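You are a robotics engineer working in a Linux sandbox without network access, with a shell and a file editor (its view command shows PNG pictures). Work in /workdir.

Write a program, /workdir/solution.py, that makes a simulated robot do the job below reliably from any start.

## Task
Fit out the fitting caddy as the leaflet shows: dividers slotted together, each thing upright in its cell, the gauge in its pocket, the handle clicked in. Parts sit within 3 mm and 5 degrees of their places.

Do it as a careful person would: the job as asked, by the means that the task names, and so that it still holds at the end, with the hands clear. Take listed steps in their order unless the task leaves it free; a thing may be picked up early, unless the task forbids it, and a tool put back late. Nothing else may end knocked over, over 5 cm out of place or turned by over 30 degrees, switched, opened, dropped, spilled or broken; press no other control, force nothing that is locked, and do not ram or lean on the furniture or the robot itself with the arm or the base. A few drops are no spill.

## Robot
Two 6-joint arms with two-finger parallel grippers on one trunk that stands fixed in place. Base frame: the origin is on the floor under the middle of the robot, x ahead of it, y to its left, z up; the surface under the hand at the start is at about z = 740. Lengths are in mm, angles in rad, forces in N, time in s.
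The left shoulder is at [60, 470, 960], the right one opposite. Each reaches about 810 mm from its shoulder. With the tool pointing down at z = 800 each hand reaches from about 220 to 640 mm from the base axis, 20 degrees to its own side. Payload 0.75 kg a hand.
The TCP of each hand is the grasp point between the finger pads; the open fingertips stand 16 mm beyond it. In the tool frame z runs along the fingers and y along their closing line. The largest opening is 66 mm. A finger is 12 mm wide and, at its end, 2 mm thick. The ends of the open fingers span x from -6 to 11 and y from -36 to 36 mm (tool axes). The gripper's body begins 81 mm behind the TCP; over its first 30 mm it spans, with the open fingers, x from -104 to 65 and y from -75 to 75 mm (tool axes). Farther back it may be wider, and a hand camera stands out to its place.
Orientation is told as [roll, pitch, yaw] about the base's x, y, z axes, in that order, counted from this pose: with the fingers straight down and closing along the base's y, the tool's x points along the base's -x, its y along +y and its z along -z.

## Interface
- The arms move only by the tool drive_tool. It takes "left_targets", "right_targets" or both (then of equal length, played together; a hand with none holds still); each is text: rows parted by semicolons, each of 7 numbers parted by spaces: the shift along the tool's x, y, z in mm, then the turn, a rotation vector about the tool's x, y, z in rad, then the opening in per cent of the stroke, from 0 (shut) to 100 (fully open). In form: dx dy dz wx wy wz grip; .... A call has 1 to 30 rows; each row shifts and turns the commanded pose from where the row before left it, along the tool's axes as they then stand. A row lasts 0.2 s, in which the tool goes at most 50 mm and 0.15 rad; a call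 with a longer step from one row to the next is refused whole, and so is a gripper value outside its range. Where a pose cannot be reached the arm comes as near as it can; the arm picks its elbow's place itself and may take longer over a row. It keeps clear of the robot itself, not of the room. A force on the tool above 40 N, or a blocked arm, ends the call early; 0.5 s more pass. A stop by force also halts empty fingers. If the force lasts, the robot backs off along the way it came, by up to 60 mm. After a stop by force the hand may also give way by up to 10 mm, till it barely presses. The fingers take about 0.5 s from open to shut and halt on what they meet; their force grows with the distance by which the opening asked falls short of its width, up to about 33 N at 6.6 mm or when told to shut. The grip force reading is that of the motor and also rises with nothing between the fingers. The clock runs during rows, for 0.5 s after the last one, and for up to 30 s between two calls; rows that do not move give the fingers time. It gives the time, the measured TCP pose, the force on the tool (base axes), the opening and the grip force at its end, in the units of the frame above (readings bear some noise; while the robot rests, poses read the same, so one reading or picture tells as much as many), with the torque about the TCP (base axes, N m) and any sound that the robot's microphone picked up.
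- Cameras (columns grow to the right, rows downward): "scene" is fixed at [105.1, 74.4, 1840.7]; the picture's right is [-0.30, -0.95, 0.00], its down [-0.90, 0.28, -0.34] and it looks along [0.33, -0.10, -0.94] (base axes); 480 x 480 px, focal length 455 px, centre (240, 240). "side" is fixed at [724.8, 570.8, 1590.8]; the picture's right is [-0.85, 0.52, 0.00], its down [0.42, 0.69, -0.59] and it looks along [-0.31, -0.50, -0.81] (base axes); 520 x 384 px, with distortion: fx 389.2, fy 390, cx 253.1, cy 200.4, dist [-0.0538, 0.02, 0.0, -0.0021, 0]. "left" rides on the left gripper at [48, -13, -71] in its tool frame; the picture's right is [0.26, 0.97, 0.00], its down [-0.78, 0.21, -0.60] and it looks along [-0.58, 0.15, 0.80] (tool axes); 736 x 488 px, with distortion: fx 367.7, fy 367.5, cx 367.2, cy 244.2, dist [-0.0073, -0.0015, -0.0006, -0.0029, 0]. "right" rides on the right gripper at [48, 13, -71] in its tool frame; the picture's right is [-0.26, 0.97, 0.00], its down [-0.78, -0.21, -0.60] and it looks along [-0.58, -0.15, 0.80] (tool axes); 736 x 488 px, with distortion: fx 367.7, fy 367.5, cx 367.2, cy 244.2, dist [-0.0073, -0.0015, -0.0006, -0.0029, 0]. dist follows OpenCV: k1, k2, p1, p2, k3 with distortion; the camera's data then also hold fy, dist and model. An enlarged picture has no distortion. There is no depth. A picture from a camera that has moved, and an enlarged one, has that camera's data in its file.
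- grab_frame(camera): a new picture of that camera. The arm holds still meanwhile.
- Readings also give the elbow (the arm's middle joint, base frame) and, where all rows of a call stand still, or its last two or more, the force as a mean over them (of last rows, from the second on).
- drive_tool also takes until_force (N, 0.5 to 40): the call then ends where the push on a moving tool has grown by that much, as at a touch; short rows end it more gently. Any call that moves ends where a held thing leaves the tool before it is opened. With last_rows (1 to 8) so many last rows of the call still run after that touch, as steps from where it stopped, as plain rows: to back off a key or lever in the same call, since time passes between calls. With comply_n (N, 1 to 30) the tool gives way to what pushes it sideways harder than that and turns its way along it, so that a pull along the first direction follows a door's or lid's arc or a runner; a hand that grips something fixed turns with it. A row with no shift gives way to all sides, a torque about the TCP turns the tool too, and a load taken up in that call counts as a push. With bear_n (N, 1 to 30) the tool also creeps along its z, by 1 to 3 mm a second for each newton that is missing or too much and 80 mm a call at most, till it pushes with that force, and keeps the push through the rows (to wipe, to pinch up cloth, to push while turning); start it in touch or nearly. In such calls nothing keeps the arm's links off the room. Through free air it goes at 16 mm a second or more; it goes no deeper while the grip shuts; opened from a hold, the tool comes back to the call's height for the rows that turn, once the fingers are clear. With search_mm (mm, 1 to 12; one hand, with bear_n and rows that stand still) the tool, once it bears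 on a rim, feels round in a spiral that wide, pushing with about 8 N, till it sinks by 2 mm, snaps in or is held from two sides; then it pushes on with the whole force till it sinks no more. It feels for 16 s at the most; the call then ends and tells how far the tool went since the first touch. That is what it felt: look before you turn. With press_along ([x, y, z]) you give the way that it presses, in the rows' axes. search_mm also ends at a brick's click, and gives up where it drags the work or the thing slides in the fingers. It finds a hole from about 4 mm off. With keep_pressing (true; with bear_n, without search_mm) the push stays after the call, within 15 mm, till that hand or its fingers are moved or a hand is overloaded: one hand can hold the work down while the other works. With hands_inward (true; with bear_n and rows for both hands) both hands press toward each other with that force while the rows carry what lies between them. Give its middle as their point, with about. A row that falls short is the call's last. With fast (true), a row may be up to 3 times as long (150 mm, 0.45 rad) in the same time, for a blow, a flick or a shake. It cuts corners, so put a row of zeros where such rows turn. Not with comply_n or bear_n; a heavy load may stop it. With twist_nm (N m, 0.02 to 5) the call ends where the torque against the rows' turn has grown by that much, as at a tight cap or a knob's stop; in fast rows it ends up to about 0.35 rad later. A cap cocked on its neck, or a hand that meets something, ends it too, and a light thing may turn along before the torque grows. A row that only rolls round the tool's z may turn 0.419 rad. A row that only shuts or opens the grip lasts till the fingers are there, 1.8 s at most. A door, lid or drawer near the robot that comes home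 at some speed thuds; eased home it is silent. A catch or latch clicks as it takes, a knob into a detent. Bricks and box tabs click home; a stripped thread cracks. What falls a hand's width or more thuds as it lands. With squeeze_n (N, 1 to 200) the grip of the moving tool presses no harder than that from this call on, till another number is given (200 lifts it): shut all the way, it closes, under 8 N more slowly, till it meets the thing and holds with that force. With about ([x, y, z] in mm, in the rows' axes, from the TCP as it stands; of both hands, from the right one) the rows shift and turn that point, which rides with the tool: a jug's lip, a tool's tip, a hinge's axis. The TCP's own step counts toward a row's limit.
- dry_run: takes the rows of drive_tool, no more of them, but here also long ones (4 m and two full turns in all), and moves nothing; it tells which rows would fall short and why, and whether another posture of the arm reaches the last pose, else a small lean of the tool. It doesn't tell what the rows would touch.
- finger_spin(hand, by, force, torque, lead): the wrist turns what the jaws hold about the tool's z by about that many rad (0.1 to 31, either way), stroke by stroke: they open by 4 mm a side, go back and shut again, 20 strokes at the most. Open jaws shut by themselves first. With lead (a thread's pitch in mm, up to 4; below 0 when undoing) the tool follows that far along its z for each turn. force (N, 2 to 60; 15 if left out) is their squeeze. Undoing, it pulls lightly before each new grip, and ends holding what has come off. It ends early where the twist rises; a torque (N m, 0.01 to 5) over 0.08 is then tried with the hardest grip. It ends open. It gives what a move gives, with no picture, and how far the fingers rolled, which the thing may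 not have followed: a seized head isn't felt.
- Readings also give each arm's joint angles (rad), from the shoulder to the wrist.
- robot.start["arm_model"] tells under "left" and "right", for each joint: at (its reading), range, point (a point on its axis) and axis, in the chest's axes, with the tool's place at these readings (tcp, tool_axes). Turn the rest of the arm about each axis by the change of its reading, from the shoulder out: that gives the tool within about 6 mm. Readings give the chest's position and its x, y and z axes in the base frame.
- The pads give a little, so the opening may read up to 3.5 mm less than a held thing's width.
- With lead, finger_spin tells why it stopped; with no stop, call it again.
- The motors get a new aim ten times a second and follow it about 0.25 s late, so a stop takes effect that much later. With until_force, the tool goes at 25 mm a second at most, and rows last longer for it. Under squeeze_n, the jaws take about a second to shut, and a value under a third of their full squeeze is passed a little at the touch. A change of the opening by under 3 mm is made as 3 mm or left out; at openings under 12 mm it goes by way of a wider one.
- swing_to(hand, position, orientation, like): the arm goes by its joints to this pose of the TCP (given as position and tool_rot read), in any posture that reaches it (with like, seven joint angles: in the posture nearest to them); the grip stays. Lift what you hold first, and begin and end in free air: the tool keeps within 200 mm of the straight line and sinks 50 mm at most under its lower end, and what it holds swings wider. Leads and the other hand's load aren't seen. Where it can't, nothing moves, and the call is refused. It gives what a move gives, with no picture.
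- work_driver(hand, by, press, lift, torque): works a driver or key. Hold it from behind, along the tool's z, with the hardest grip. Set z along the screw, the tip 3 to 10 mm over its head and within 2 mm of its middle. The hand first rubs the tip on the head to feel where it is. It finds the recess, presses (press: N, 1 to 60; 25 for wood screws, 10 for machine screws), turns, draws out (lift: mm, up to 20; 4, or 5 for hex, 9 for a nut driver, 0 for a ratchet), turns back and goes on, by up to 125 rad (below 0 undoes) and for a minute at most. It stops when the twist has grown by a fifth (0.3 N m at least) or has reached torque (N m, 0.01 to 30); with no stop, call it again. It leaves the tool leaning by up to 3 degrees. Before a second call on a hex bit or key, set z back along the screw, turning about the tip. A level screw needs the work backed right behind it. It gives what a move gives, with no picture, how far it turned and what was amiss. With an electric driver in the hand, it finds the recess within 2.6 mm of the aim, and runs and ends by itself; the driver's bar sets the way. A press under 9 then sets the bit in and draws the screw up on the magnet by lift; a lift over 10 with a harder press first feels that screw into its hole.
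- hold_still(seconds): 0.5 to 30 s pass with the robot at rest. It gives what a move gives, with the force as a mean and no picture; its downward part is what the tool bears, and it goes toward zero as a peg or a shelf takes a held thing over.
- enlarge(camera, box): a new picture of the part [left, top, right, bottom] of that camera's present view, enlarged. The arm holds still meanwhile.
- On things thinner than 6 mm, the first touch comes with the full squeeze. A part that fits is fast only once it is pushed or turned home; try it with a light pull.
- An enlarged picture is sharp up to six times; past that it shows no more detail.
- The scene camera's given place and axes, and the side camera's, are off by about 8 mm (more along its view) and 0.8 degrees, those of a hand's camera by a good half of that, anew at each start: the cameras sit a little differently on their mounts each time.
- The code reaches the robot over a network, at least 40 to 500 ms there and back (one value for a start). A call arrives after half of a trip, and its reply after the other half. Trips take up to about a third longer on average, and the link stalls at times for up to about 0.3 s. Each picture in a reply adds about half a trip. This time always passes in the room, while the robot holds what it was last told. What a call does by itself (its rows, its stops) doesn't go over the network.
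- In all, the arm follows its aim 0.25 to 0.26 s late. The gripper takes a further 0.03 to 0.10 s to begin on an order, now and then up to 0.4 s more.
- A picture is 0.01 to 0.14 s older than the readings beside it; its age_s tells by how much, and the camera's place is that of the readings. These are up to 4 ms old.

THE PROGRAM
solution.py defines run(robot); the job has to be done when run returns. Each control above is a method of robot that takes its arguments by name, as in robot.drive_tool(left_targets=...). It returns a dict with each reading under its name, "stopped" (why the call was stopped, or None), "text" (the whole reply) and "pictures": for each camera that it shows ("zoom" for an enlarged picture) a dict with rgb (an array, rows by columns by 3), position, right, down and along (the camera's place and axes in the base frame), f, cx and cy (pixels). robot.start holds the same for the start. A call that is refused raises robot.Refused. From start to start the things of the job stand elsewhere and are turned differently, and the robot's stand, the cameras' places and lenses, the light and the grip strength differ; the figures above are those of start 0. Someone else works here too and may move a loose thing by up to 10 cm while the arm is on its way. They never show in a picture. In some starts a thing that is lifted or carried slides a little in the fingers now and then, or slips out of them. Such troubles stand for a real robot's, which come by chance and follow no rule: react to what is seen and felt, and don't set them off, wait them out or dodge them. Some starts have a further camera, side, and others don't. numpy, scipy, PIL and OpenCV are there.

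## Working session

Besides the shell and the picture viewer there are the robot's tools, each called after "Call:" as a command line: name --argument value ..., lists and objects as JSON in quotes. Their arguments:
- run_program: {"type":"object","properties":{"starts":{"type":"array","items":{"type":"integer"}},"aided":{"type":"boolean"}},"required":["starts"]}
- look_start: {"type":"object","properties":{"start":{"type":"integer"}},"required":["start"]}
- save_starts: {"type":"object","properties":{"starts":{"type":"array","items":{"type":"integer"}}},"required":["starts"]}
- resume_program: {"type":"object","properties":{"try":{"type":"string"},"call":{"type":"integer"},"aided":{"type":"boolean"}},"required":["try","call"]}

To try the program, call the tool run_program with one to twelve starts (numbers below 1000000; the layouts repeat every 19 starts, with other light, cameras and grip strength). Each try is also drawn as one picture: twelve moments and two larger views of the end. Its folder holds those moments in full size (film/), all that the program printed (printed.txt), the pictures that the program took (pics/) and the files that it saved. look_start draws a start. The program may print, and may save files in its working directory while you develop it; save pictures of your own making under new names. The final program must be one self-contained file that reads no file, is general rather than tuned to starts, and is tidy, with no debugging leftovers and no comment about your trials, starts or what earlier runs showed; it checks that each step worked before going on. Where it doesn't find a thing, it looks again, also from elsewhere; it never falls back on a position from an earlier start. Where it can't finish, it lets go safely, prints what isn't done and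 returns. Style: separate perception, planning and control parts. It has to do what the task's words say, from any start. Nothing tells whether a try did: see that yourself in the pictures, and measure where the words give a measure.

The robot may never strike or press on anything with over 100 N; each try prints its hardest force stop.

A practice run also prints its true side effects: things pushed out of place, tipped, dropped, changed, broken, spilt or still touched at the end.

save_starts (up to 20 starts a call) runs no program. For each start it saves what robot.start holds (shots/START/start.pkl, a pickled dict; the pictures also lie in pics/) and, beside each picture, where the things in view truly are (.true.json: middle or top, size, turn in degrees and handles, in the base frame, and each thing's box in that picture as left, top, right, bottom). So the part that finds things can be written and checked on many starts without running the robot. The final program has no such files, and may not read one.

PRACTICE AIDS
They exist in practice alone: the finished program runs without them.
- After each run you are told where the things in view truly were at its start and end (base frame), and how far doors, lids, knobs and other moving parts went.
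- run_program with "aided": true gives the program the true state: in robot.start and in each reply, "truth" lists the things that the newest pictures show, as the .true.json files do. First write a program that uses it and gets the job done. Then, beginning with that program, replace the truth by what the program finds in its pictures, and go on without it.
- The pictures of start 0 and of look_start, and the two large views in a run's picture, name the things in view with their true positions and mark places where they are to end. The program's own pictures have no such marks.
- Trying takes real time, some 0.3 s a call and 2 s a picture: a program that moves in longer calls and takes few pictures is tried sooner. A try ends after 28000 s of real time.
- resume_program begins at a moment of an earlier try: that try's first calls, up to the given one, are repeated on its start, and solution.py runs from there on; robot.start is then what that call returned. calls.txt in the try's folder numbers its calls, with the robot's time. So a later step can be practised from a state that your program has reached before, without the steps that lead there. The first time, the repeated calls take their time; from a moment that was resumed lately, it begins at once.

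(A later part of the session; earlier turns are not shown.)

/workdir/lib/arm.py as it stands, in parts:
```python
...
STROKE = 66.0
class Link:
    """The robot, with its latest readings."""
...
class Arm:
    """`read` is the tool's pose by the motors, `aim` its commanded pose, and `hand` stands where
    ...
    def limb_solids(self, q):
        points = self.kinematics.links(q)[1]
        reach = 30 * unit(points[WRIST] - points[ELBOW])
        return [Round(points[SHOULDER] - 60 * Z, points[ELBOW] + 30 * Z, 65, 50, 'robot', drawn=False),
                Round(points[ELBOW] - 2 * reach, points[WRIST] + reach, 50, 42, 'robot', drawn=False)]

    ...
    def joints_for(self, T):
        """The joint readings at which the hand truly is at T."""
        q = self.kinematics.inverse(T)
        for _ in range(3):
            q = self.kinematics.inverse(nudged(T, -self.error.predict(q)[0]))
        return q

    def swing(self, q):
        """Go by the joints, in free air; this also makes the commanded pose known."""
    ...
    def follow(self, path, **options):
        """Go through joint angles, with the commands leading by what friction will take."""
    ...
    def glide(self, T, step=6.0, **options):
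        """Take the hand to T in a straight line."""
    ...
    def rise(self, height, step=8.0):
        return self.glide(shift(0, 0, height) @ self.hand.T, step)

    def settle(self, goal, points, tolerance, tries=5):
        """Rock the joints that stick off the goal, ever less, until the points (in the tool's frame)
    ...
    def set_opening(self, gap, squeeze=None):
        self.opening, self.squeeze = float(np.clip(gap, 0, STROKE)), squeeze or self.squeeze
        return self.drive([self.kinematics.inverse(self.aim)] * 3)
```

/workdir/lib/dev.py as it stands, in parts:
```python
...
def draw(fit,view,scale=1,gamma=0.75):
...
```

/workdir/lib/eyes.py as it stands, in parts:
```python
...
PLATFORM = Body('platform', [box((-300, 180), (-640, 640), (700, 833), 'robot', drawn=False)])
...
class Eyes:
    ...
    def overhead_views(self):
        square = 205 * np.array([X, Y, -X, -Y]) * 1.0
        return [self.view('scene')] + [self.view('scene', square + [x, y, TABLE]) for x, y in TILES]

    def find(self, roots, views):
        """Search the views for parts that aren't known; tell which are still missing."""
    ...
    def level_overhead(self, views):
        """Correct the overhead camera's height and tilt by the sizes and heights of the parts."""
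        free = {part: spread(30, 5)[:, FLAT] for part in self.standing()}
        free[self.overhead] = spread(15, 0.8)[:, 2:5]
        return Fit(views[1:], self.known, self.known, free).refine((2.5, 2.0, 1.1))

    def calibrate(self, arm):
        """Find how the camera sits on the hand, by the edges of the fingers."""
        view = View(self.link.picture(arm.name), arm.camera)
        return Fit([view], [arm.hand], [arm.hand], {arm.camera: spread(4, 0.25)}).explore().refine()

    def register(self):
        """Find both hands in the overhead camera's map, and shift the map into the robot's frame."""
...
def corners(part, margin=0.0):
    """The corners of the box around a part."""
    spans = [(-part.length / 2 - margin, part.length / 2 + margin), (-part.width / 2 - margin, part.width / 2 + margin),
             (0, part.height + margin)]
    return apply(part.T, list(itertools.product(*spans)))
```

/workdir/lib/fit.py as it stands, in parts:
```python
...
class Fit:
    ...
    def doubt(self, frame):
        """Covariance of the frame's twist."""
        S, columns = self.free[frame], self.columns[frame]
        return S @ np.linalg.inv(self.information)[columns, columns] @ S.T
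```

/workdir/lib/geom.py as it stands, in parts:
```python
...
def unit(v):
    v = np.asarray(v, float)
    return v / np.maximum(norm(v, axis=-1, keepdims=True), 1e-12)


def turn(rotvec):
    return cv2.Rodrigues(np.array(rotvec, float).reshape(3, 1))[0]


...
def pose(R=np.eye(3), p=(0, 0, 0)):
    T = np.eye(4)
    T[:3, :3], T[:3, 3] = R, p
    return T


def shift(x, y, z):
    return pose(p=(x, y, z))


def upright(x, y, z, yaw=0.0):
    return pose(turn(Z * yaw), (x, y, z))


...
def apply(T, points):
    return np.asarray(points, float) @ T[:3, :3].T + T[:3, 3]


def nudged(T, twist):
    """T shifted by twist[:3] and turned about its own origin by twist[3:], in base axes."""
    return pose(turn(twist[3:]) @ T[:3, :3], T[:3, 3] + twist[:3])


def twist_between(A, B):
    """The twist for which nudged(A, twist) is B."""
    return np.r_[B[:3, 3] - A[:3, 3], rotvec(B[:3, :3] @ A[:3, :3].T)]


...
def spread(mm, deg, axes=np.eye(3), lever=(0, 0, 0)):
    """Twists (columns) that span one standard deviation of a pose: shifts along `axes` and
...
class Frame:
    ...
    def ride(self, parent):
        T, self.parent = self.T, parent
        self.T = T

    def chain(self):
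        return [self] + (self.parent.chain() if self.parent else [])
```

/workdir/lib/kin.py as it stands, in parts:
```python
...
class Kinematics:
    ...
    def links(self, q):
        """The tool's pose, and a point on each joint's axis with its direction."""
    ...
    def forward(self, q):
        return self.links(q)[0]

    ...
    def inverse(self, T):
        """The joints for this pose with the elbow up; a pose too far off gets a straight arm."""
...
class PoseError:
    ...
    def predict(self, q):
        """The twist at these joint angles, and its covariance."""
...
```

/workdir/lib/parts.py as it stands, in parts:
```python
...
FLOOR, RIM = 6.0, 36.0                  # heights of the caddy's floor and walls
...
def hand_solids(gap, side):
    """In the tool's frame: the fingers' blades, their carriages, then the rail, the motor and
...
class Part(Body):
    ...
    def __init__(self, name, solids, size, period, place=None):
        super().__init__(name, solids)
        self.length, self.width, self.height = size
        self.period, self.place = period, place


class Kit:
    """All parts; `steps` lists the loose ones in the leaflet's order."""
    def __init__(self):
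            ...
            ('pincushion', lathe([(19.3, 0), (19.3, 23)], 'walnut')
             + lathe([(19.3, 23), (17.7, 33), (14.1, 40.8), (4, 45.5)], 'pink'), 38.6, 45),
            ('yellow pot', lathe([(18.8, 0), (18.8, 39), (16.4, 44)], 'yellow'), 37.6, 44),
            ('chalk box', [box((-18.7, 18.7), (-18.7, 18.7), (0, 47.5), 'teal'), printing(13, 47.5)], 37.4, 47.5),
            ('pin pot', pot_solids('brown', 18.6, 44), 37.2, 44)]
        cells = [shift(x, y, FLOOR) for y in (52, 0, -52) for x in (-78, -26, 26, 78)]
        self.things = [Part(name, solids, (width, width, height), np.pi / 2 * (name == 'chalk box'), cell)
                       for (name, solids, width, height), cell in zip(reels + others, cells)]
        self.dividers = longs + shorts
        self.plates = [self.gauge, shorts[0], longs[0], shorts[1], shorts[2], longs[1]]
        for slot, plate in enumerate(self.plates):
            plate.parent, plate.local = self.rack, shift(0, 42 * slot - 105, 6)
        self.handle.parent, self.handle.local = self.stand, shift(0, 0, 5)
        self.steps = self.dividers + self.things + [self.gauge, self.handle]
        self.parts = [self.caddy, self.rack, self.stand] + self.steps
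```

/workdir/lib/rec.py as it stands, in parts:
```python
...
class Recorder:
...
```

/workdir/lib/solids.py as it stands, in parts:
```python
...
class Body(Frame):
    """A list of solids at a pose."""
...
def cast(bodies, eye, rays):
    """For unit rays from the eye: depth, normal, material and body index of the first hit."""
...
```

Call:
run_program --starts '[19,22,31]'

```text
start 19: the program ran to its end; ended at 16 s after 15 calls; force stops 0; side effects: none; picture: runs/015_start19/film.png
truly, at the start (base frame, mm): fitting caddy middle [378.0, -10.0, 758.0], turned -90.0 degrees; long divider middle [398.0, 337.0, 760.0], turned -93.0 degrees; long divider middle [523.0, 330.0, 760.0], turned -93.0 degrees; short divider middle [356.0, 340.0, 760.0], turned -93.0 degrees; short divider middle [440.0, 335.0, 760.0], turned -93.0 degrees; short divider middle [482.0, 332.0, 760.0], turned -93.0 degrees; hem gauge middle [314.0, 342.0, 762.0], turned -93.0 degrees; thread reel middle [357.0, -408.0, 767.0], turned -155.0 degrees; thread reel middle [566.0, -157.0, 767.0], turned -180.0 degrees; thread reel middle [590.0, -393.0, 767.0], turned -130.0 degrees; thread reel middle [293.0, -206.0, 767.0], turned -24.0 degrees; thread reel middle [597.0, -239.0, 767.0], turned -169.0 degrees; thread reel middle [587.0, -326.0, 767.0], turned -128.0 degrees; needle case middle [431.0, -409.0, 768.0], turned -86.0 degrees; button pot middle [450.0, -325.0, 764.0], turned -141.0 degrees; pincushion middle [344.0, -333.0, 765.0], turned 90.0 degrees
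truly, at the end (base frame, mm): fitting caddy middle [378.0, -10.0, 758.0], turned -90.0 degrees; long divider middle [398.0, 337.0, 760.0], turned -93.0 degrees; long divider middle [523.0, 330.0, 760.0], turned -93.0 degrees; short divider middle [356.0, 340.0, 760.0], turned -93.0 degrees; short divider middle [440.0, 335.0, 760.0], turned -93.0 degrees; short divider middle [482.0, 332.0, 760.0], turned -93.0 degrees; hem gauge middle [314.0, 342.0, 762.0], turned -93.0 degrees; thread reel middle [357.0, -408.0, 767.0], turned -155.0 degrees; thread reel middle [566.0, -157.0, 767.0], turned -180.0 degrees; thread reel middle [590.0, -393.0, 767.0], turned -130.0 degrees; thread reel middle [293.0, -206.0, 767.0], turned -24.0 degrees; thread reel middle [597.0, -239.0, 767.0], turned -169.0 degrees; thread reel middle [587.0, -326.0, 767.0], turned -128.0 degrees; needle case middle [431.0, -409.0, 768.0], turned -86.0 degrees; button pot middle [450.0, -325.0, 764.0], turned -141.0 degrees; pincushion middle [344.0, -333.0, 765.0], turned 90.0 degrees
missing [] 9.629705569999999
level [-3.23 -0.72  0.09] (np.float64(0.5314133606486002), np.float64(4656.570668986459)) 10.357503111
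left mount [ 2.35 -1.01  1.11  0.04  0.26  0.  ] (np.float64(0.6949374043181828), np.float64(224.8))
right mount [ 5.88  1.21 -6.45  0.15  0.23 -0.21] (np.float64(0.6717350574903572), np.float64(249.4))
left [ 0.19  0.88 -1.48  1.99 -0.19 -1.13] [2.07 2.85 3.17 0.37 0.39 0.17] (np.float64(0.6791802211351099), np.float64(355.63941451441445))
right [-0.19 -0.88 -0.14  1.08 -1.73 -2.23] [1.26 1.77 1.66 0.23 0.21 0.1 ] (np.float64(0.5412905051666397), np.float64(565.3562676379053))
shift [-7.4  -3.72  0.  ] 11.191249964999999
[('caddy', 377, -12), ('gauge', 313, 340), ('black', 355, -410), ('blue ', 564, -159), ('grey ', 589, -395), ('white', 292, -208), ('red r', 596, -242), ('purpl', 586, -328), ('needl', 430, -410), ('butto', 449, -327), ('pincu', 342, -335)]

start 22: the program ran to its end; ended at 16 s after 15 calls; force stops 0; side effects: none; picture: runs/015_start22/film.png
truly, at the start (base frame, mm): fitting caddy middle [447.0, 79.0, 758.0], turned -81.0 degrees; long divider middle [485.0, 361.0, 760.0], turned -81.0 degrees; long divider middle [609.0, 381.0, 760.0], turned -81.0 degrees; short divider middle [443.0, 354.0, 760.0], turned -81.0 degrees; short divider middle [526.0, 367.0, 760.0], turned -81.0 degrees; short divider middle [568.0, 374.0, 760.0], turned -81.0 degrees; hem gauge middle [402.0, 347.0, 762.0], turned -81.0 degrees; thread reel middle [574.0, -387.0, 767.0], turned -103.0 degrees; thread reel middle [606.0, -149.0, 767.0], turned -94.0 degrees; thread reel middle [373.0, -390.0, 767.0], turned 123.0 degrees; thread reel middle [310.0, -135.0, 767.0], turned -103.0 degrees; thread reel middle [592.0, -250.0, 767.0], turned 156.0 degrees; thread reel middle [313.0, -200.0, 767.0], turned 118.0 degrees; needle case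 middle [523.0, -240.0, 768.0], turned -152.0 degrees; button pot middle [404.0, -465.0, 764.0], turned 86.0 degrees; pincushion middle [398.0, -150.0, 765.0], turned -2.0 degrees
truly, at the end (base frame, mm): fitting caddy middle [447.0, 79.0, 758.0], turned -81.0 degrees; long divider middle [485.0, 361.0, 760.0], turned -81.0 degrees; long divider middle [609.0, 381.0, 760.0], turned -81.0 degrees; short divider middle [443.0, 354.0, 760.0], turned -81.0 degrees; short divider middle [526.0, 367.0, 760.0], turned -81.0 degrees; short divider middle [568.0, 374.0, 760.0], turned -81.0 degrees; hem gauge middle [402.0, 347.0, 762.0], turned -81.0 degrees; thread reel middle [574.0, -387.0, 767.0], turned -103.0 degrees; thread reel middle [606.0, -149.0, 767.0], turned -94.0 degrees; thread reel middle [373.0, -390.0, 767.0], turned 123.0 degrees; thread reel middle [310.0, -135.0, 767.0], turned -103.0 degrees; thread reel middle [592.0, -250.0, 767.0], turned 156.0 degrees; thread reel middle [313.0, -200.0, 767.0], turned 118.0 degrees; needle case middle [523.0, -240.0, 768.0], turned -152.0 degrees; button pot middle [404.0, -465.0, 764.0], turned 86.0 degrees; pincushion middle [398.0, -150.0, 765.0], turned -2.0 degrees
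missing [] 9.606145093
level [ 9.86 -0.4   0.04] (np.float64(0.6410202421663279), np.float64(4046.0626191823503)) 10.392460633999999
left mount [-4.03 -5.31 -3.42 -0.1   0.03 -0.01] (np.float64(0.6955114307107106), np.float64(225.60000000000002))
right mount [ 3.87  1.53 -0.79  0.32 -0.24 -0.16] (np.float64(0.7198376529597386), np.float64(234.00000000000003))
left [-3.48 -0.64 -0.13 -0.03  0.41 -0.36] [1.95 2.85 3.14 0.3  0.36 0.2 ] (np.float64(0.6464165445648046), np.float64(377.48982818280535))
right [ 3.48  0.64  2.2   1.27 -1.3  -1.93] [1.93 1.9  3.12 0.23 0.37 0.13] (np.float64(0.5646587698465242), np.float64(383.14441285070166))
shift [  1.27 -15.08   0.  ] 11.163879989
[('caddy', 447, 79), ('gauge', 401, 348), ('black', 577, -386), ('blue ', 608, -148), ('grey ', 376, -390), ('white', 311, -136), ('red r', 595, -249), ('purpl', 315, -201), ('needl', 525, -239), ('butto', 407, -465), ('pincu', 400, -150)]

start 31: the program ran to its end; ended at 17 s after 15 calls; force stops 0; side effects: none; picture: runs/015_start31/film.png
truly, at the start (base frame, mm): fitting caddy middle [415.0, 77.0, 758.0], turned -86.0 degrees; long divider middle [496.0, 363.0, 760.0], turned -70.0 degrees; long divider middle [615.0, 406.0, 760.0], turned -70.0 degrees; short divider middle [457.0, 349.0, 760.0], turned -70.0 degrees; short divider middle [536.0, 377.0, 760.0], turned -70.0 degrees; short divider middle [575.0, 392.0, 760.0], turned -70.0 degrees; hem gauge middle [417.0, 335.0, 762.0], turned -70.0 degrees; thread reel middle [531.0, -408.0, 767.0], turned 8.0 degrees; thread reel middle [475.0, -250.0, 767.0], turned 102.0 degrees; thread reel middle [382.0, -430.0, 767.0], turned -110.0 degrees; thread reel middle [637.0, -166.0, 767.0], turned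 -119.0 degrees; thread reel middle [314.0, -175.0, 767.0], turned 3.0 degrees; thread reel middle [615.0, -454.0, 767.0], turned -167.0 degrees; needle case middle [322.0, -463.0, 768.0], turned -75.0 degrees; button pot middle [506.0, -102.0, 764.0], turned -89.0 degrees; pincushion middle [555.0, -241.0, 765.0], turned 59.0 degrees
truly, at the end (base frame, mm): fitting caddy middle [415.0, 77.0, 758.0], turned -86.0 degrees; long divider middle [496.0, 363.0, 760.0], turned -70.0 degrees; long divider middle [615.0, 406.0, 760.0], turned -70.0 degrees; short divider middle [457.0, 349.0, 760.0], turned -70.0 degrees; short divider middle [536.0, 377.0, 760.0], turned -70.0 degrees; short divider middle [575.0, 392.0, 760.0], turned -70.0 degrees; hem gauge middle [417.0, 335.0, 762.0], turned -70.0 degrees; thread reel middle [531.0, -408.0, 767.0], turned 8.0 degrees; thread reel middle [475.0, -250.0, 767.0], turned 102.0 degrees; thread reel middle [382.0, -430.0, 767.0], turned -110.0 degrees; thread reel middle [637.0, -166.0, 767.0], turned -119.0 degrees; thread reel middle [314.0, -175.0, 767.0], turned 3.0 degrees; thread reel middle [615.0, -454.0, 767.0], turned -167.0 degrees; needle case middle [322.0, -463.0, 768.0], turned -75.0 degrees; button pot middle [506.0, -102.0, 764.0], turned -89.0 degrees; pincushion middle [555.0, -241.0, 765.0], turned 59.0 degrees
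missing [] 9.530984018
level [-4.99  0.03  0.2 ] (np.float64(0.506978335140775), np.float64(4804.787502937189)) 10.298425399
left mount [-4.67  1.28  6.35  0.1  -0.08  0.09] (np.float64(0.7227922680592531), np.float64(202.20000000000005))
right mount [ 0.89 -3.28 -3.31  0.11  0.04 -0.05] (np.float64(0.7726752242483924), np.float64(236.0))
left [ 2.37  1.5  -0.66  2.16 -0.08 -2.13] [1.82 2.81 3.02 0.27 0.33 0.21] (np.float64(0.6709872082799436), np.float64(400.1925799598276))
right [-2.37 -1.5  -2.31 -0.08 -0.1  -1.85] [1.49 1.76 2.32 0.22 0.27 0.12] (np.float64(0.6092104119927815), np.float64(457.38859671524864))
shift [ -4.51 -13.3    0.  ] 11.102598666
[('caddy', 416, 75), ('gauge', 419, 333), ('black', 529, -410), ('blue ', 474, -252), ('grey ', 380, -431), ('white', 637, -169), ('red r', 314, -176), ('purpl', 613, -457), ('needl', 320, -464), ('butto', 505, -105), ('pincu', 554, -244)]
```

View /workdir/runs/015_start22/m.png

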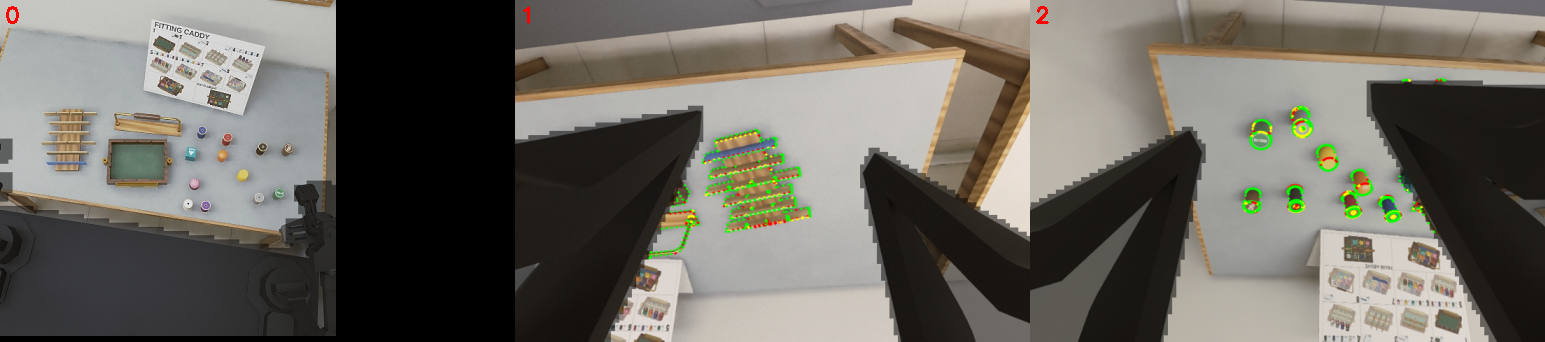

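```bash
cd /workdir
cat > lib/plan.py <<'E'
from eyes import *

# ======================================================================================
# Planning: room for the hand, grips, routes, and where the other hand watches from.
# ======================================================================================

PADS = np.array([3.5, 0, 9])            # where the fingers bear on a thing, in the tool's frame
LEANS = np.array([0, 12, -12, 21, -21, 28, 35, 41]) * DEG
LEAFLET = np.array([-np.sin(60 * DEG), 0, np.cos(60 * DEG)])    # the normal of its leaning face


def along_edges(points, spacing):
    """Points on all lines between these points."""
    return np.vstack([np.linspace(a, b, int(norm(b - a) / spacing) + 2) for a, b in itertools.combinations(points, 2)])


@functools.lru_cache(maxsize=None)
def hand_points(gap, side):
    """Points on the hand, and the room that each should keep for what isn't known of its turn."""
    clouds = [along_edges(solid.points, 4 if solid.material == 'finger' else 16) for solid in hand_solids(gap, side)]
    points = np.vstack(clouds)
    points = points[np.unique((points / 2.5).round(), axis=0, return_index=True)[1]]
    return points, 0.05 * np.maximum(-points[:, 2], 0)


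def leaning(yaw, lean, point=(0, 0, 0)):
    """The hand with its pads at the point, turned by the yaw, its fingers leaning toward +x."""
    R = turn(Z * yaw) @ turn(-Y * lean) @ DOWN
    return pose(R, point - R @ PADS)


def twins(part, T):
    """The poses in which the part looks as it does at T."""
    return [T @ upright(0, 0, 0, yaw) for yaw in np.arange(0, 2 * np.pi - 0.01, part.period or 15 * DEG)]


class Planner:
    def __init__(self, kit, eyes):
        self.kit, self.eyes, self.arms = kit, eyes, eyes.arms

    def other(self, arm):
        return self.arms[1 - self.arms.index(arm)]

    def obstacles(self, arm, without=None):
        return [part for part in self.eyes.known if part is not without and arm.hand not in part.chain()] + [PLATFORM]

    def room(self, points, margins, bodies, reach, limit=25.0):
        """The least distance of the points from the bodies, the table and the leaflet, which may
        stand just behind the handle's stand or behind x = reach."""
        foot = np.array([max(reach + 35, self.kit.stand.p[0] + 60), 0, TABLE])
        behind = np.maximum((points - foot) @ LEAFLET, points[:, 2] - 1015)
        least = min(limit, (np.minimum(points[:, 2] - TABLE, behind) - margins).min())
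        low, high = points.min(0), points.max(0)
        for body in bodies:
            centre = apply(body.T, body.centre)
            if norm(centre - np.clip(centre, low, high)) > body.radius + least + 8:
                continue
            near = norm(points - centre, axis=1) < body.radius + least + margins
            if isinstance(body, Part):
                near &= points[:, 2] < corners(body)[:, 2].max() + least + margins
            if near.any():
                least = min(least, (body.distance(points[near]) - margins[near]).min())
        return least

    def hand_room(self, arm, T, gap, bodies, reach, limit=25.0):
        points, margins = hand_points(round(gap), arm.side)
        return self.room(apply(T, points), margins, bodies, reach, limit)

    def pose_cost(self, arm, T, gap, bodies):
        """How awkward it is to have the hand there; infinite where it can't be."""
        if arm.kinematics.ease(arm.kinematics.inverse(T)) < -0.05:
            return np.inf
        q = arm.joints_for(T)
        ease = min(arm.kinematics.ease(q), arm.kinematics.ease(arm.joints_for(shift(0, 0, 50) @ T)) + 0.03)
        room = self.hand_room(arm, T, gap, bodies, T[0, 3], 12.0) if ease > 0.05 else -1
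        if room < 0:
            return np.inf
        return (max(0.3 - ease, 0) / 0.12) ** 2 + (4 / (room + 1)) ** 2 + 0.3 * q[FOREARM] ** 2 + 0.12 * q[ROLL] ** 2

    def grips(self, part):
        """Poses of the hand in the part's frame, each with its cost."""
        return [((lean / (25 * DEG)) ** 2 + abs(x) / 40, leaning(0, lean, (x, 0, part.grip_height)))
                for lean in LEANS for x in part.grip_places]

    def transfer(self, arm, part, goal):
        """The best way for this arm to take the part and set it at the goal: its cost, the grip, the
        part's pose (one of its twins) as it is taken, and as it is set down."""
        bodies, best = self.obstacles(arm, part), (np.inf, None, None, None)
        for cost, grip in sorted(self.grips(part), key=lambda option: option[0]):
            ends = []
            for T, play in ((goal, part.play[1]), (part.T, part.play[0])):
                if cost >= best[0]:
                    break
                end = min(((self.pose_cost(arm, twin @ grip, part.width + play, bodies), twin) for twin in twins(part, T)),
                          key=lambda option: option[0])
                cost, ends = cost + end[0], [end[1]] + ends
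            if cost < best[0]:
                best = (cost, grip, *ends)
        return best

    def route(self, arm, goal):
        """Legs of joint angles that take the hand, and what it holds, clear of everything to the goal."""
        kinematics, other = arm.kinematics, self.other(arm)
        points, margins = hand_points(round(max(arm.gap, arm.opening)), arm.side)
        if arm.held:
            cloud = apply(inv(arm.hand.T), along_edges(corners(arm.held), 15))
            points, margins = np.vstack([points, cloud]), np.r_[margins, 0.04 * norm(cloud, axis=1)]
        ends = [arm.q, goal]
        errors = [arm.error.predict(q)[0] for q in ends]
        reach = max(kinematics.forward(q)[0, 3] for q in ends)
        bodies, best = self.obstacles(arm), (-np.inf, None)

        def room(q, share):
            T = nudged(kinematics.forward(q), errors[0] + share * (errors[1] - errors[0]))
            return min(self.room(apply(T, points), margins, bodies, reach), self.apart(arm, q, T, other) - 15)

        needed = min(10, min(room(q, share) for share, q in enumerate(ends)) - 1)
        low = min(kinematics.forward(q)[2, 3] for q in ends)
        for lift, tuck in itertools.product((0, 25, 55, 100, 160, 240), (0, 120)):
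            raised = [[kinematics.inverse(shift(0, 0, z) @ T) for z in np.linspace(0, max(low + lift - T[2, 3], 0), 6)]
                      for T in map(kinematics.forward, ends)]
            way = blend(kinematics, raised[0][-1], raised[1][-1], tuck)
            if min(kinematics.ease(q) for q in raised[0] + raised[1] + way) < min(0, *map(kinematics.ease, ends)):
                continue
            least = min(room(q, k / len(way)) for k, q in enumerate(way))
            legs = [leg for leg in (raised[0], way, raised[1][::-1]) if abs(leg[0] - leg[-1]).max() > 1e-3]
            if least >= needed:
                return legs
            if least > best[0]:
                best = (least, legs)
        return best[1] if best[0] > 0 else None

    def apart(self, arm, q, T, other, pose_of_other=None):
        """The distance between the arm, at these joints with its hand at T, and the other arm."""
        elbow, wrist = arm.kinematics.links(q)[1][[ELBOW, WRIST]]
        points = np.vstack([apply(T, hand_points(STROKE, arm.side)[0][::12]), np.linspace(elbow, wrist, 8)])
        margins = np.r_[np.zeros(len(points) - 8), np.full(8, 45)]
        return min((body.distance(points) - margins).min() for body in pose_of_other or (other.hand, other.limbs))

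    def viewpoint(self, observer, part, T, grip):
        """Joint angles from which the observer sees the part well, once that is held at T by this grip."""
        worker = self.other(observer)
        stages = []
        for height in (0, 70):
            hand = shift(0, 0, height) @ T @ grip
            stages += [Body('hand', hand_solids(round(part.width), worker.side), hand),
                       Body('arm', worker.limb_solids(worker.joints_for(hand)))]
        kept, part.T = part.T, shift(0, 0, 30) @ T
        marks, target = along_edges(corners(part, 1), 25), apply(part.T, part.centre)
        part.T = kept
        bodies = self.obstacles(worker, part)
        options = [observer.q]
        for azimuth, (elevation, distance) in itertools.product(np.arange(70, 180, 18) * DEG, ((35, 400), (48, 380), (60, 380))):
            ray = turn(Z * azimuth * observer.side) @ turn(-Y * elevation * DEG) @ -X
            R = turn(Z * (azimuth * observer.side + np.pi)) @ turn(-Y * (62 - elevation) * DEG) @ DOWN
            R = turn(Z * np.arctan2(0.15 * observer.side, 0.85)) @ R
            options.append(observer.joints_for(pose(R, target - distance * ray - R @ observer.camera.local[:3, 3])))
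        best = (-np.inf, None)
        for q in options:
            hand = nudged(observer.kinematics.forward(q), observer.error.predict(q)[0])
            camera = hand @ observer.camera.local
            sight = unit(apply(inv(camera), target))
            if (observer.kinematics.ease(q) < 0.1 or norm(sight[:2] - [0, -0.1]) > 0.28 or norm(camera[:3, 3] - target) > 520
                    or self.hand_room(observer, hand, STROKE, bodies, 0) < 20 or self.apart(observer, q, hand, worker, stages) < 55):
                continue
            depth = cast(bodies + stages[2:], camera[:3, 3], unit(marks - camera[:3, 3]))[0]
            seen = np.mean(depth > norm(marks - camera[:3, 3], axis=1))
            ray = unit(target - camera[:3, 3])
            worth = seen - 0.3 * abs(ray[2]) - 0.5 * (abs(ray @ (T @ grip)[:3, 1]) - 0.6) ** 2 + 0.12 * (q is observer.q)
            best = max(best, (worth, q), key=lambda option: option[0])
        return best[1]


def blend(kinematics, a, b, tuck):
    """From joints a to joints b, starting and stopping gently: the wrist goes straight, or bowed
    toward the shoulder by `tuck`, while its own joints turn evenly."""
    start, end = (kinematics.links(q)[1][WRIST] for q in (a, b))
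    inward = unit((kinematics.shoulder - (start + end) / 2) * (X + Y))
    count = int(max(norm(end - start) / 26, abs(b - a).max() / 0.09)) + 2
    way = []
    for share in (1 - np.cos(np.linspace(0, np.pi, count + 1))) / 2:
        wrist = start + share * (end - start) + inward * tuck * 4 * share * (1 - share)
        way.append(np.r_[kinematics.inverse(pose(DOWN, wrist - kinematics.HAND * Z))[:3], (a + share * (b - a))[3:]])
    return way
E
python - <<'E'
s=open('/workdir/lib/parts.py').read()
s=s.replace('''        self.period, self.place = period, place
''','''        self.period, self.place = period, place
        self.grip_height, self.grip_places, self.play = self.height - 8, (0,), (18, 6)
''')
s=s.replace('''        self.dividers = longs + shorts
''','''        self.dividers = longs + shorts
        for part in longs:
            part.grip_places = (-15, -36, 15)
        for part in shorts:
            part.grip_places = (0, -48)
        for part in self.dividers + [self.gauge]:
            part.play = (32, 12)
''')
open('/workdir/lib/parts.py','w').write(s)
E
cat > lib/job.py <<'E'
from plan import *

# ======================================================================================
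# The job.
# ======================================================================================

HOVER = 45.0


class Trouble(Exception):
    pass


def note(*words):
    print(*words)


class Job:
    def __init__(self, robot):
        self.link, self.kit = Link(robot), Kit()
        self.arms = [Arm(self.link, name) for name in ('left', 'right')]
        self.eyes = Eyes(self.link, self.kit, self.arms)
        self.planner = Planner(self.kit, self.eyes)

    def parking(self, arm):
        return arm.kinematics.inverse(leaning(-0.5 * arm.side, 0, (170, 475 * arm.side, 1120)))

    def survey(self):
        for arm in self.arms:
            arm.swing(self.parking(arm))
            self.eyes.calibrate(arm)
        views = self.eyes.overhead_views()
        missing = self.eyes.find([self.kit.caddy, self.kit.rack, self.kit.stand] + self.kit.things, views)
        self.eyes.level_overhead(views)
        self.eyes.register()

    def travel(self, arm, goal):
        legs = self.planner.route(arm, goal)
        if legs is None:
            raise Trouble(f'no free way for the {arm.name} hand')
        for leg in legs:
            if not arm.follow(leg[1:]):
                raise Trouble(f'the {arm.name} arm was stopped on its way')
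        if not arm.aim_known:
            arm.swing(goal)

    def take(self, arm, part, grip):
        arm.opening = STROKE
        self.travel(arm, arm.joints_for(shift(0, 0, HOVER) @ part.T @ grip))
        sure = self.eyes.look(arm, part, freedom=spread((1.5, 0.7, 0.5), (2, 0.3, 0.4), part.T[:3, :3]))
        self.debug('hover', sure, arm, part, grip)
        arm.opening = min(part.width + part.play[0], STROKE)
        arm.glide(part.T @ grip, until_force=14)
        arm.settle(arm.joints_for(part.T @ grip), [PADS], 1.2)
        sure = self.eyes.look(arm, part, freedom=spread((1, 0.5, 0.3), (1, 0.2, 0.3), part.T[:3, :3]))
        self.debug('around', sure, arm, part, grip)
        arm.set_opening(0, 200)
        part.ride(arm.hand)
        seen, arm.held = part.local, part
        part.local = inv(grip)
        part.local[[0, 2], 3] = seen[[0, 2], 3]
        arm.rise(HOVER)
        note('gap', arm.gap)
E
cat > lib/dbg.py <<'E'
"""Development only."""
import os;os.environ['OMP_NUM_THREADS']='1'
from job import *
from dev import draw,mont,time
import rec
S=np.array([1,1,1,57.3,57.3,57.3])
class Dev(Job):
    def __init__(s,robot):
        if not isinstance(robot,rec.Replay): robot=rec.Recorder(robot)
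        super().__init__(robot);s.robot=robot;s.k=0;os.makedirs('dbg',exist_ok=True)
    def shot(s,tag):
        f=s.eyes.fit;s.k+=1
        cv2.imwrite('dbg/%03d.jpg'%s.k,np.hstack([cv2.resize(draw(f,v),(736,488)) for v in f.views]))
        return '#%d c%d %s'%(s.k,s.robot.n,tag)
    def debug(s,tag,sure,arm,part,grip):
        print(s.shot(tag),'%.2f'%sure,'hand-off',(twist_between(np.eye(4),inv(part.T@grip)@arm.hand.T)*S).round(1))
E
cat > solution.py <<'E'
import sys;sys.path.insert(0,'/workdir/lib')
from dbg import *
def run(robot):
    J=Dev(robot);J.survey();K=J.kit;L,R=J.arms;E=J.eyes;P=J.planner
    for part in K.dividers:
        t=time.process_time()
        cost,grip,src,dst=P.transfer(L,part,K.caddy.T@part.place);part.T=src;place=inv(K.caddy.T)@dst
        print(part.name,'cost %.1f lean %.0f x %.0f'%(cost,np.degrees(np.arctan2(grip[0,2],-grip[2,2])),apply(grip,PADS)[0]),round(time.process_time()-t,1))
        J.take(L,part,grip)
        J.travel(R,P.viewpoint(R,part,dst,grip))
        H=part.length/2
        e=np.sign((L.kinematics.shoulder-dst[:3,3])@dst[:3,0])
        def at(z,rise,back):
            return K.caddy.T@place@shift(e*(H-back),0,z-FLOOR)@pose(turn(Y*e*rise/2/H))@shift(-e*H,0,0)@inv(part.local)
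        ends=lambda:apply(part.local,[(e*H,0,0),(-e*H,0,0)])
        def look(tag,w=1):
            sure=E.look(L,part,R,spread(np.array((1,.4,1))*w,np.array((1,1,.7))*w,L.hand.T[:3,:3],L.hand.p-part.p))
            c=apply(inv(K.caddy.T@place)@part.T,[(e*H,0,0),(-e*H,0,0)]);c[:,0]=(c[:,0]-[e*H,-e*H])*e;c[:,2]+=FLOOR-RIM
            sd=np.sqrt(np.diag(E.fit.doubt(part)))[:3]
            print(J.shot(tag),'%.2f'%sure,c.round(1).ravel(),'lean %.1f'%np.degrees((inv(K.caddy.T@place)@part.T)[1,2]),'F',L.force,'cad',K.caddy.p[:2].round(1),'inhand',(twist_between(inv(grip),part.local)*S).round(1))
            return c
        J.travel(L,L.joints_for(at(RIM+22,9,1.5)));look('hover',2)
        for k in range(4):
            L.glide(at(RIM+4,9,1.5));m=L.settle(L.joints_for(at(RIM+4,9,1.5)),ends(),.8);c=look('near %.1f'%m)
            if abs(c[:,1]).max()>1.1 or abs(c[0,0]+1.5)>1.2:
                m=L.settle(L.joints_for(at(RIM+4,9,1.5)),ends(),.8);c=look('near %.1f'%m)
            L.glide(at(RIM-5,9,1.5),3);c=look('first')
            if c[0,2]>-2.5: continue
            L.glide(at(RIM-5,9,-2),2);c=look('pushed')
            L.glide(at(RIM-9,4,-1.5),3);c=look('second')
            if c[1,2]<-2.5: break
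        else: return
        L.glide(at(FLOOR-1,0,0),4,until_force=12);look('down')
        L.set_opening(part.width+12);part.ride(K.caddy);L.held=None;L.rise(HOVER);L.set_opening(66)
        sure=E.look(L,part,R,spread((.5,.5,2),(1,1,.3),part.T[:3,:3]));print(J.shot('left'),sure,(twist_between(place,part.local)*S).round(1),time.process_time()-t)
E
```

```text
(no output)
```

Call:
run_program --starts '[22]'

```text
start 22: the program crashed; ended at 19100 s after 3036 calls; force stops 2, the hardest at 76 N; side effects: caddy short is still touched; picture: runs/016_start22/film.png
truly, at the start (base frame, mm): fitting caddy middle [447.0, 79.0, 758.0], turned -81.0 degrees; long divider middle [485.0, 361.0, 760.0], turned -81.0 degrees; long divider middle [609.0, 381.0, 760.0], turned -81.0 degrees; short divider middle [443.0, 354.0, 760.0], turned -81.0 degrees; short divider middle [526.0, 367.0, 760.0], turned -81.0 degrees; short divider middle [568.0, 374.0, 760.0], turned -81.0 degrees; hem gauge middle [402.0, 347.0, 762.0], turned -81.0 degrees; thread reel middle [574.0, -387.0, 767.0], turned -103.0 degrees; thread reel middle [606.0, -149.0, 767.0], turned -94.0 degrees; thread reel middle [373.0, -390.0, 767.0], turned 123.0 degrees; thread reel middle [310.0, -135.0, 767.0], turned -103.0 degrees; thread reel middle [592.0, -250.0, 767.0], turned 156.0 degrees; thread reel middle [313.0, -200.0, 767.0], turned 118.0 degrees; needle case middle [523.0, -240.0, 768.0], turned -152.0 degrees; button pot middle [404.0, -465.0, 764.0], turned 86.0 degrees; pincushion middle [398.0, -150.0, 765.0], turned -2.0 degrees
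truly, at the end (base frame, mm): fitting caddy middle [416.0, -75.0, 758.0], turned -73.0 degrees; long divider middle [396.0, -81.0, 760.0], turned -73.0 degrees; long divider middle [446.0, -66.0, 760.0], turned -73.0 degrees; short divider middle [406.0, -24.0, 760.0], turned 17.0 degrees; short divider middle [550.0, -9.0, 1028.0], turned -133.0 degrees; short divider middle [539.0, 372.0, 760.0], turned -80.0 degrees; hem gauge middle [372.0, 343.0, 762.0], turned -80.0 degrees; thread reel middle [574.0, -387.0, 767.0], turned -103.0 degrees; thread reel middle [606.0, -149.0, 767.0], turned -94.0 degrees; thread reel middle [373.0, -390.0, 767.0], turned 123.0 degrees; thread reel middle [317.0, -170.0, 767.0], turned -132.0 degrees; thread reel middle [592.0, -250.0, 767.0], turned 156.0 degrees; thread reel middle [313.0, -204.0, 767.0], turned 119.0 degrees; needle case middle [523.0, -240.0, 768.0], turned -152.0 degrees; button pot middle [404.0, -465.0, 764.0], turned 86.0 degrees; pincushion middle [420.0, -214.0, 765.0], turned -33.0 degrees
174185.6         7.8] lean -2200671.4 F [-16.8  20.    2.5] cad [451.8  78.2] inhand [-16.2   0.2  -3.3   0.   -1.5  -0.7]
#36 c1668 second 0.00 [-1415956.7 72989369.5       76.6 -1721877.9 88767864.8      230.8] lean -22589579.7 F [0.2 1.5 1.1] cad [451.8  78.2] inhand [-16.2   0.2  -3.3   0.   -1.5  -0.7]
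#37 c2343 near 796.9 0.00 [  121003.1 -6241109.8       69.4  -946016.6 48771863.1       24.3] lean 10401742.9 F [  6.2 -10.9  -5.7] cad [451.8  78.2] inhand [-16.2   0.2  -3.3   0.   -1.5  -0.7]
#38 c2351 near 858.2 0.23 [-1048732.5 54059368.6      264.1  -833584.3 42976920.       124. ] lean 5279441.8 F [-2.5  1.7  0.1] cad [451.8  78.2] inhand [-16.2   0.2  -3.3   0.   -1.5  -0.7]
   STOP 2352 stopped in row 6 (left hand): the force on the tool passed its limit at 47 N (the readings are from after the 
#39 c2354 first 0.19 [ -963222.6 49651333.7      166.9 -1198768.6 61802111.2       14.7] lean -152184.0 F [ 5.1 -4.7 -3.1] cad [451.8  78.2] inhand [-16.2   0.2  -3.3   0.   -1.5  -0.7]
#40 c3029 near 1501.6 0.47 [-1060491.4 54664585.5      382.6 -1807785.4 93195444.4      337. ] lean 18327024.4 F [-6.9  3.  -3.1] cad [451.8  78.2] inhand [-16.1  -0.4  -2.7   0.8  -1.7  -1.5]
#41 c3036 near 367.4 0.35 [ 8.41e+16 -4.33e+18  3.18e+02  1.97e+17 -1.01e+19  1.86e+02] lean 1430592893490168576.0 F [ 1.  -0.9  2.3] cad [451.8  78.2] inhand [-16.1  -0.   -3.1   0.5  -1.5  -1.3]
Traceback (most recent call last):
  File "solution.py", line 27, in run
    L.glide(at(RIM-5,9,1.5),3);c=look('first')
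    ~~~~~~~^^^^^^^^^^^^^^^^^^^
  File "/workdir/lib/arm.py", line 119, in glide
    twist = twist_between(self.hand.T, T)
  File "/workdir/lib/geom.py", line 62, in twist_between
    return np.r_[B[:3, 3] - A[:3, 3], rotvec(B[:3, :3] @ A[:3, :3].T)]
                                      ~~~~~~^^^^^^^^^^^^^^^^^^^^^^^^^
  File "/workdir/lib/geom.py", line 30, in rotvec
    return Rotation.from_matrix(R).as_rotvec()
           ~~~~~~~~~~~~~~~~~~~~^^^
  File "scipy/spatial/transform/_rotation.pyx", line 1143, in scipy.spatial.transform._rotation.Rotation.from_matrix
ValueError: Non-positive determinant (left-handed or null coordinate frame) in rotation matrix 0: [[ 2.67e+15  7.11e+15 -4.61e+15]
 [-1.97e+16 -5.23e+16  3.39e+16]
 [-9.52e-01  2.20e-01 -2.12e-01]].
```

```bash
cd /workdir; head -48 runs/016_start22/printed.txt | cut -c1-200
```

```text
long divider 1 cost 1.1 lean 0 x 15 0.1
#1 c17 hover 0.71 hand-off [  1.1   1.  -44.6   0.1  -0.3  -0.4]
#2 c19 around 0.69 hand-off [ 1.   0.5  0.2 -0.2 -0.1 -0.1]
gap 3.1
#3 c25 hover 0.69 [-2.5 -1.1 17.9 -2.3 -1.1 26.4] lean -0.2 F [-14.2  14.9   1.2] cad [451.6  80.1] inhand [-1.4  0.  -1.1 -0.2 -0.2 -0.1]
#4 c33 near 2.4 0.70 [-2.9  1.3  5.7 -2.7  1.  15.4] lean -0.5 F [-1.4  0.7 -1.2] cad [451.5  79.3] inhand [-1.2  0.  -1.2 -0.2 -0.1 -0.2]
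#5 c37 near 0.4 0.70 [-1.2  0.1  4.8 -1.1 -0.2 13.2] lean -0.0 F [ 1.7 -1.3 -0.3] cad [451.4  79.2] inhand [-1.2 -0.  -1.4 -0.2 -0.2 -0.2]
#6 c40 first 0.69 [-1.1 -1.1 -5.4 -1.  -1.   2.7] lean -0.0 F [-0.8  1.9  4.1] cad [451.5  79.4] inhand [-1.3  0.  -1.2 -0.2 -0.3 -0.1]
#7 c43 pushed 0.69 [ 0.2 -0.6 -5.9  0.4 -0.9  2.6] lean 0.1 F [ 13.8 -16.   -5.8] cad [451.4  79.2] inhand [-1.2 -0.  -1.8 -0.3 -0.3 -0.2]
#8 c46 second 0.68 [ 0.6 -1.6 -9.3  0.6 -0.5 -5.6] lean -0.4 F [-12.2  12.8   2.1] cad [451.5  79.4] inhand [-1.1 -0.1 -1.9 -0.4  0.  -0.2]
#9 c49 down 0.59 [ -0.2  -1.3 -30.4  -0.2  -0.1 -29.3] lean -0.6 F [-15.4  15.8   5. ] cad [451.6  79.4] inhand [-0.9 -0.2 -2.8 -0.8 -0.3 -0.6]
#10 c54 left 0.6145963645771132 [ 0.1 -0.5  0.2  0.3  0.   0.3] 4.471661401
long divider 2 cost 1.2 lean 0 x -15 0.1
#11 c56 hover 0.66 hand-off [  2.7   0.9 -45.8   0.4  -0.1   0. ]
#12 c60 around 0.71 hand-off [ 0.3  0.4  0.9 -0.1  0.2  0.1]
gap 3.1
#13 c65 hover 0.64 [-0.4 -0.7 21.4 -0.2 -0.8 31.5] lean -0.0 F [-15.6  14.3   0.8] cad [451.8  80.1] inhand [-1.1  0.1 -0.9 -0.2 -0.9  0. ]
#14 c73 near 2.0 0.66 [-2.6  0.9  7.1 -2.4  0.2 16.7] lean -0.0 F [-10.7   8.7  -1.4] cad [452.  80.] inhand [-1.1 -0.  -1.  -0.1 -1.   0.2]
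#15 c76 first 0.65 [-2.  -0.3 -7.3 -1.7  1.9  2.3] lean 0.0 F [ 3.3 -2.8  3.6] cad [451.9  80. ] inhand [-1.1 -0.  -1.   0.  -1.   0. ]
#16 c79 pushed 0.65 [-0.1 -0.9 -6.9  0.1 -1.8  2.1] lean -0.2 F [ 18.3 -16.7  -6.6] cad [452.1  79.9] inhand [-1.1 -0.  -1.  -0.  -1.   0.1]
#17 c82 second 0.65 [ 0.2 -1.2 -8.5  0.2 -1.1 -4.9] lean -0.2 F [-14.1  13.    2.4] cad [452.   79.8] inhand [-1.   0.  -0.9 -0.  -0.9  0.2]
#18 c85 down 0.55 [  0.1  -0.7 -29.2   0.1   0.3 -29.3] lean -0.4 F [-14.7  13.6   4.3] cad [452.   79.7] inhand [-0.9  0.1 -1.3 -0.2 -0.6 -0. ]
#19 c90 left 0.6241946261731653 [-0.3  0.2  0.4  0.4  0.1  0.2] 4.0917302809999985
short divider 1 cost 0.7 lean 0 x 0 0.1
#20 c92 hover 0.68 hand-off [ -1.    0.7 -46.1   0.1  -0.2   0.3]
#21 c94 around 0.67 hand-off [ 1.2 -0.5  0.6  0.1 -0.  -0.1]
gap 3.1
#22 c100 hover 0.56 [-2.5  1.7 22.1 -2.2  1.9 32.5] lean -0.6 F [-11.6  12.1   2.7] cad [452.6  79.6] inhand [-1.3 -0.  -1.4  0.1 -0.5  0.1]
#23 c104 near 0.8 0.53 [-1.1 -0.   6.4 -0.9  0.1 14.5] lean -0.1 F [-2.9  2.3 -1.7] cad [452.6  79.3] inhand [-1.2 -0.  -1.5  0.1 -0.2  0. ]
#24 c107 first 0.50 [-1.3 -0.3 -4.8 -1.1 -0.2  3.2] lean 0.1 F [ 2.4 -2.3  4.9] cad [452.5  79.3] inhand [-1.2 -0.  -1.5  0.1 -0.1 -0. ]
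#25 c110 pushed 0.48 [ 1.3  0.1 -5.8  1.6  1.2  3.5] lean -0.2 F [ 14.9 -14.   -5.6] cad [452.4  79.2] inhand [-1.3 -0.1 -1.6  0.2 -0.1 -0.2]
#26 c113 second 0.47 [ 1.7  0.  -8.4  1.7  0.5 -4.8] lean -0.2 F [-10.5  10.6   1.9] cad [452.5  79.2] inhand [-1.  -0.  -1.5  0.1  0.1 -0.2]
   STOP 114 stopped in row 7 (left hand): the force on the tool changed by as much as was asked; the commanded pose now li
#27 c116 down 0.40 [  1.2  -0.1 -29.6   1.2  -0.1 -29.2] lean 0.3 F [ 2.6 -1.3  0.2] cad [452.8  78.7] inhand [-1.1 -0.  -1.3  0.2  0.2 -0. ]
#28 c121 left 0.458463492988976 [ 0.  -0.9  0.3  0.2 -0.  -0. ] 4.274226710999997
short divider 2 cost 1.1 lean 0 x 0 0.0
#29 c125 hover 0.17 hand-off [  3.4  -6.8 -21.2   3.6   1.5  -0.3]
   STOP 126 stopped in row 2 (left hand): the force on the tool changed by as much as was asked; the commanded pose now li
   STOP 127 stopped in row 4 (left hand): the force on the tool passed its limit at 76 N (the readings are from after the 
#30 c128 around 0.00 hand-off [ 2.2 -3.7 -4.   7.6  3.5 -0.2]
gap 3.1
#31 c134 hover 0.57 [-10.8  -3.2  23.8  -4.8   7.4  37.3] lean -0.2 F [ 0.3 -0.3  1.7] cad [451.8  78.2] inhand [-16.2   0.2  -3.3   0.   -1.5  -0.7]
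#32 c137 near 0.3 0.00 [ -9.1 -10.8   3.3   6.1  14.9  11.8] lean -0.6 F [ 3.1 -2.8  4.6] cad [451.8  78.2] inhand [-16.2   0.2  -3.3   0.   -1.5  -0.7]
#33 c142 near 0.5 0.00 [-22.2 -73.3   3.4  18.1  97.8  11.9] lean -1.7 F [-0.6  0.9 -2.3] cad [451.8  78.2] inhand [-16.2   0.2  -3.3   0.   -1.5  -0.7]
#34 c145 first 0.00 [   -2.1 -2536.3    -4.2   -13.1  3163.1     4.1] lean -56.8 F [-7.7  9.6  3.6] cad [451.8  78.2] inhand [-16.2   0.2  -3.3   0.   -1.5  -0.7]
#35 c149 pushed 0.00 [   468878.7 -24174641.1        -5.1   -216689.5  11174185.6         7.8] lean -2200671.4 F [-16.8  20.    2.5] cad [451.8  78.2] inhand [-16.2   0.2  -3.3   0.   -1.5  -0.7]
#36 c1668 second 0.00 [-1415956.7 72989369.5       76.6 -1721877.9 88767864.8      230.8] lean -22589579.7 F [0.2 1.5 1.1] cad [451.8  78.2] inhand [-16.2   0.2  -3.3   0.   -1.5  -0.7]
#37 c2343 near 796.9 0.00 [  121003.1 -6241109.8       69.4  -946016.6 48771863.1       24.3] lean 10401742.9 F [  6.2 -10.9  -5.7] cad [451.8  78.2] inhand [-16.2   0.2  -3.3   0.   -1.5  -0.7]
```

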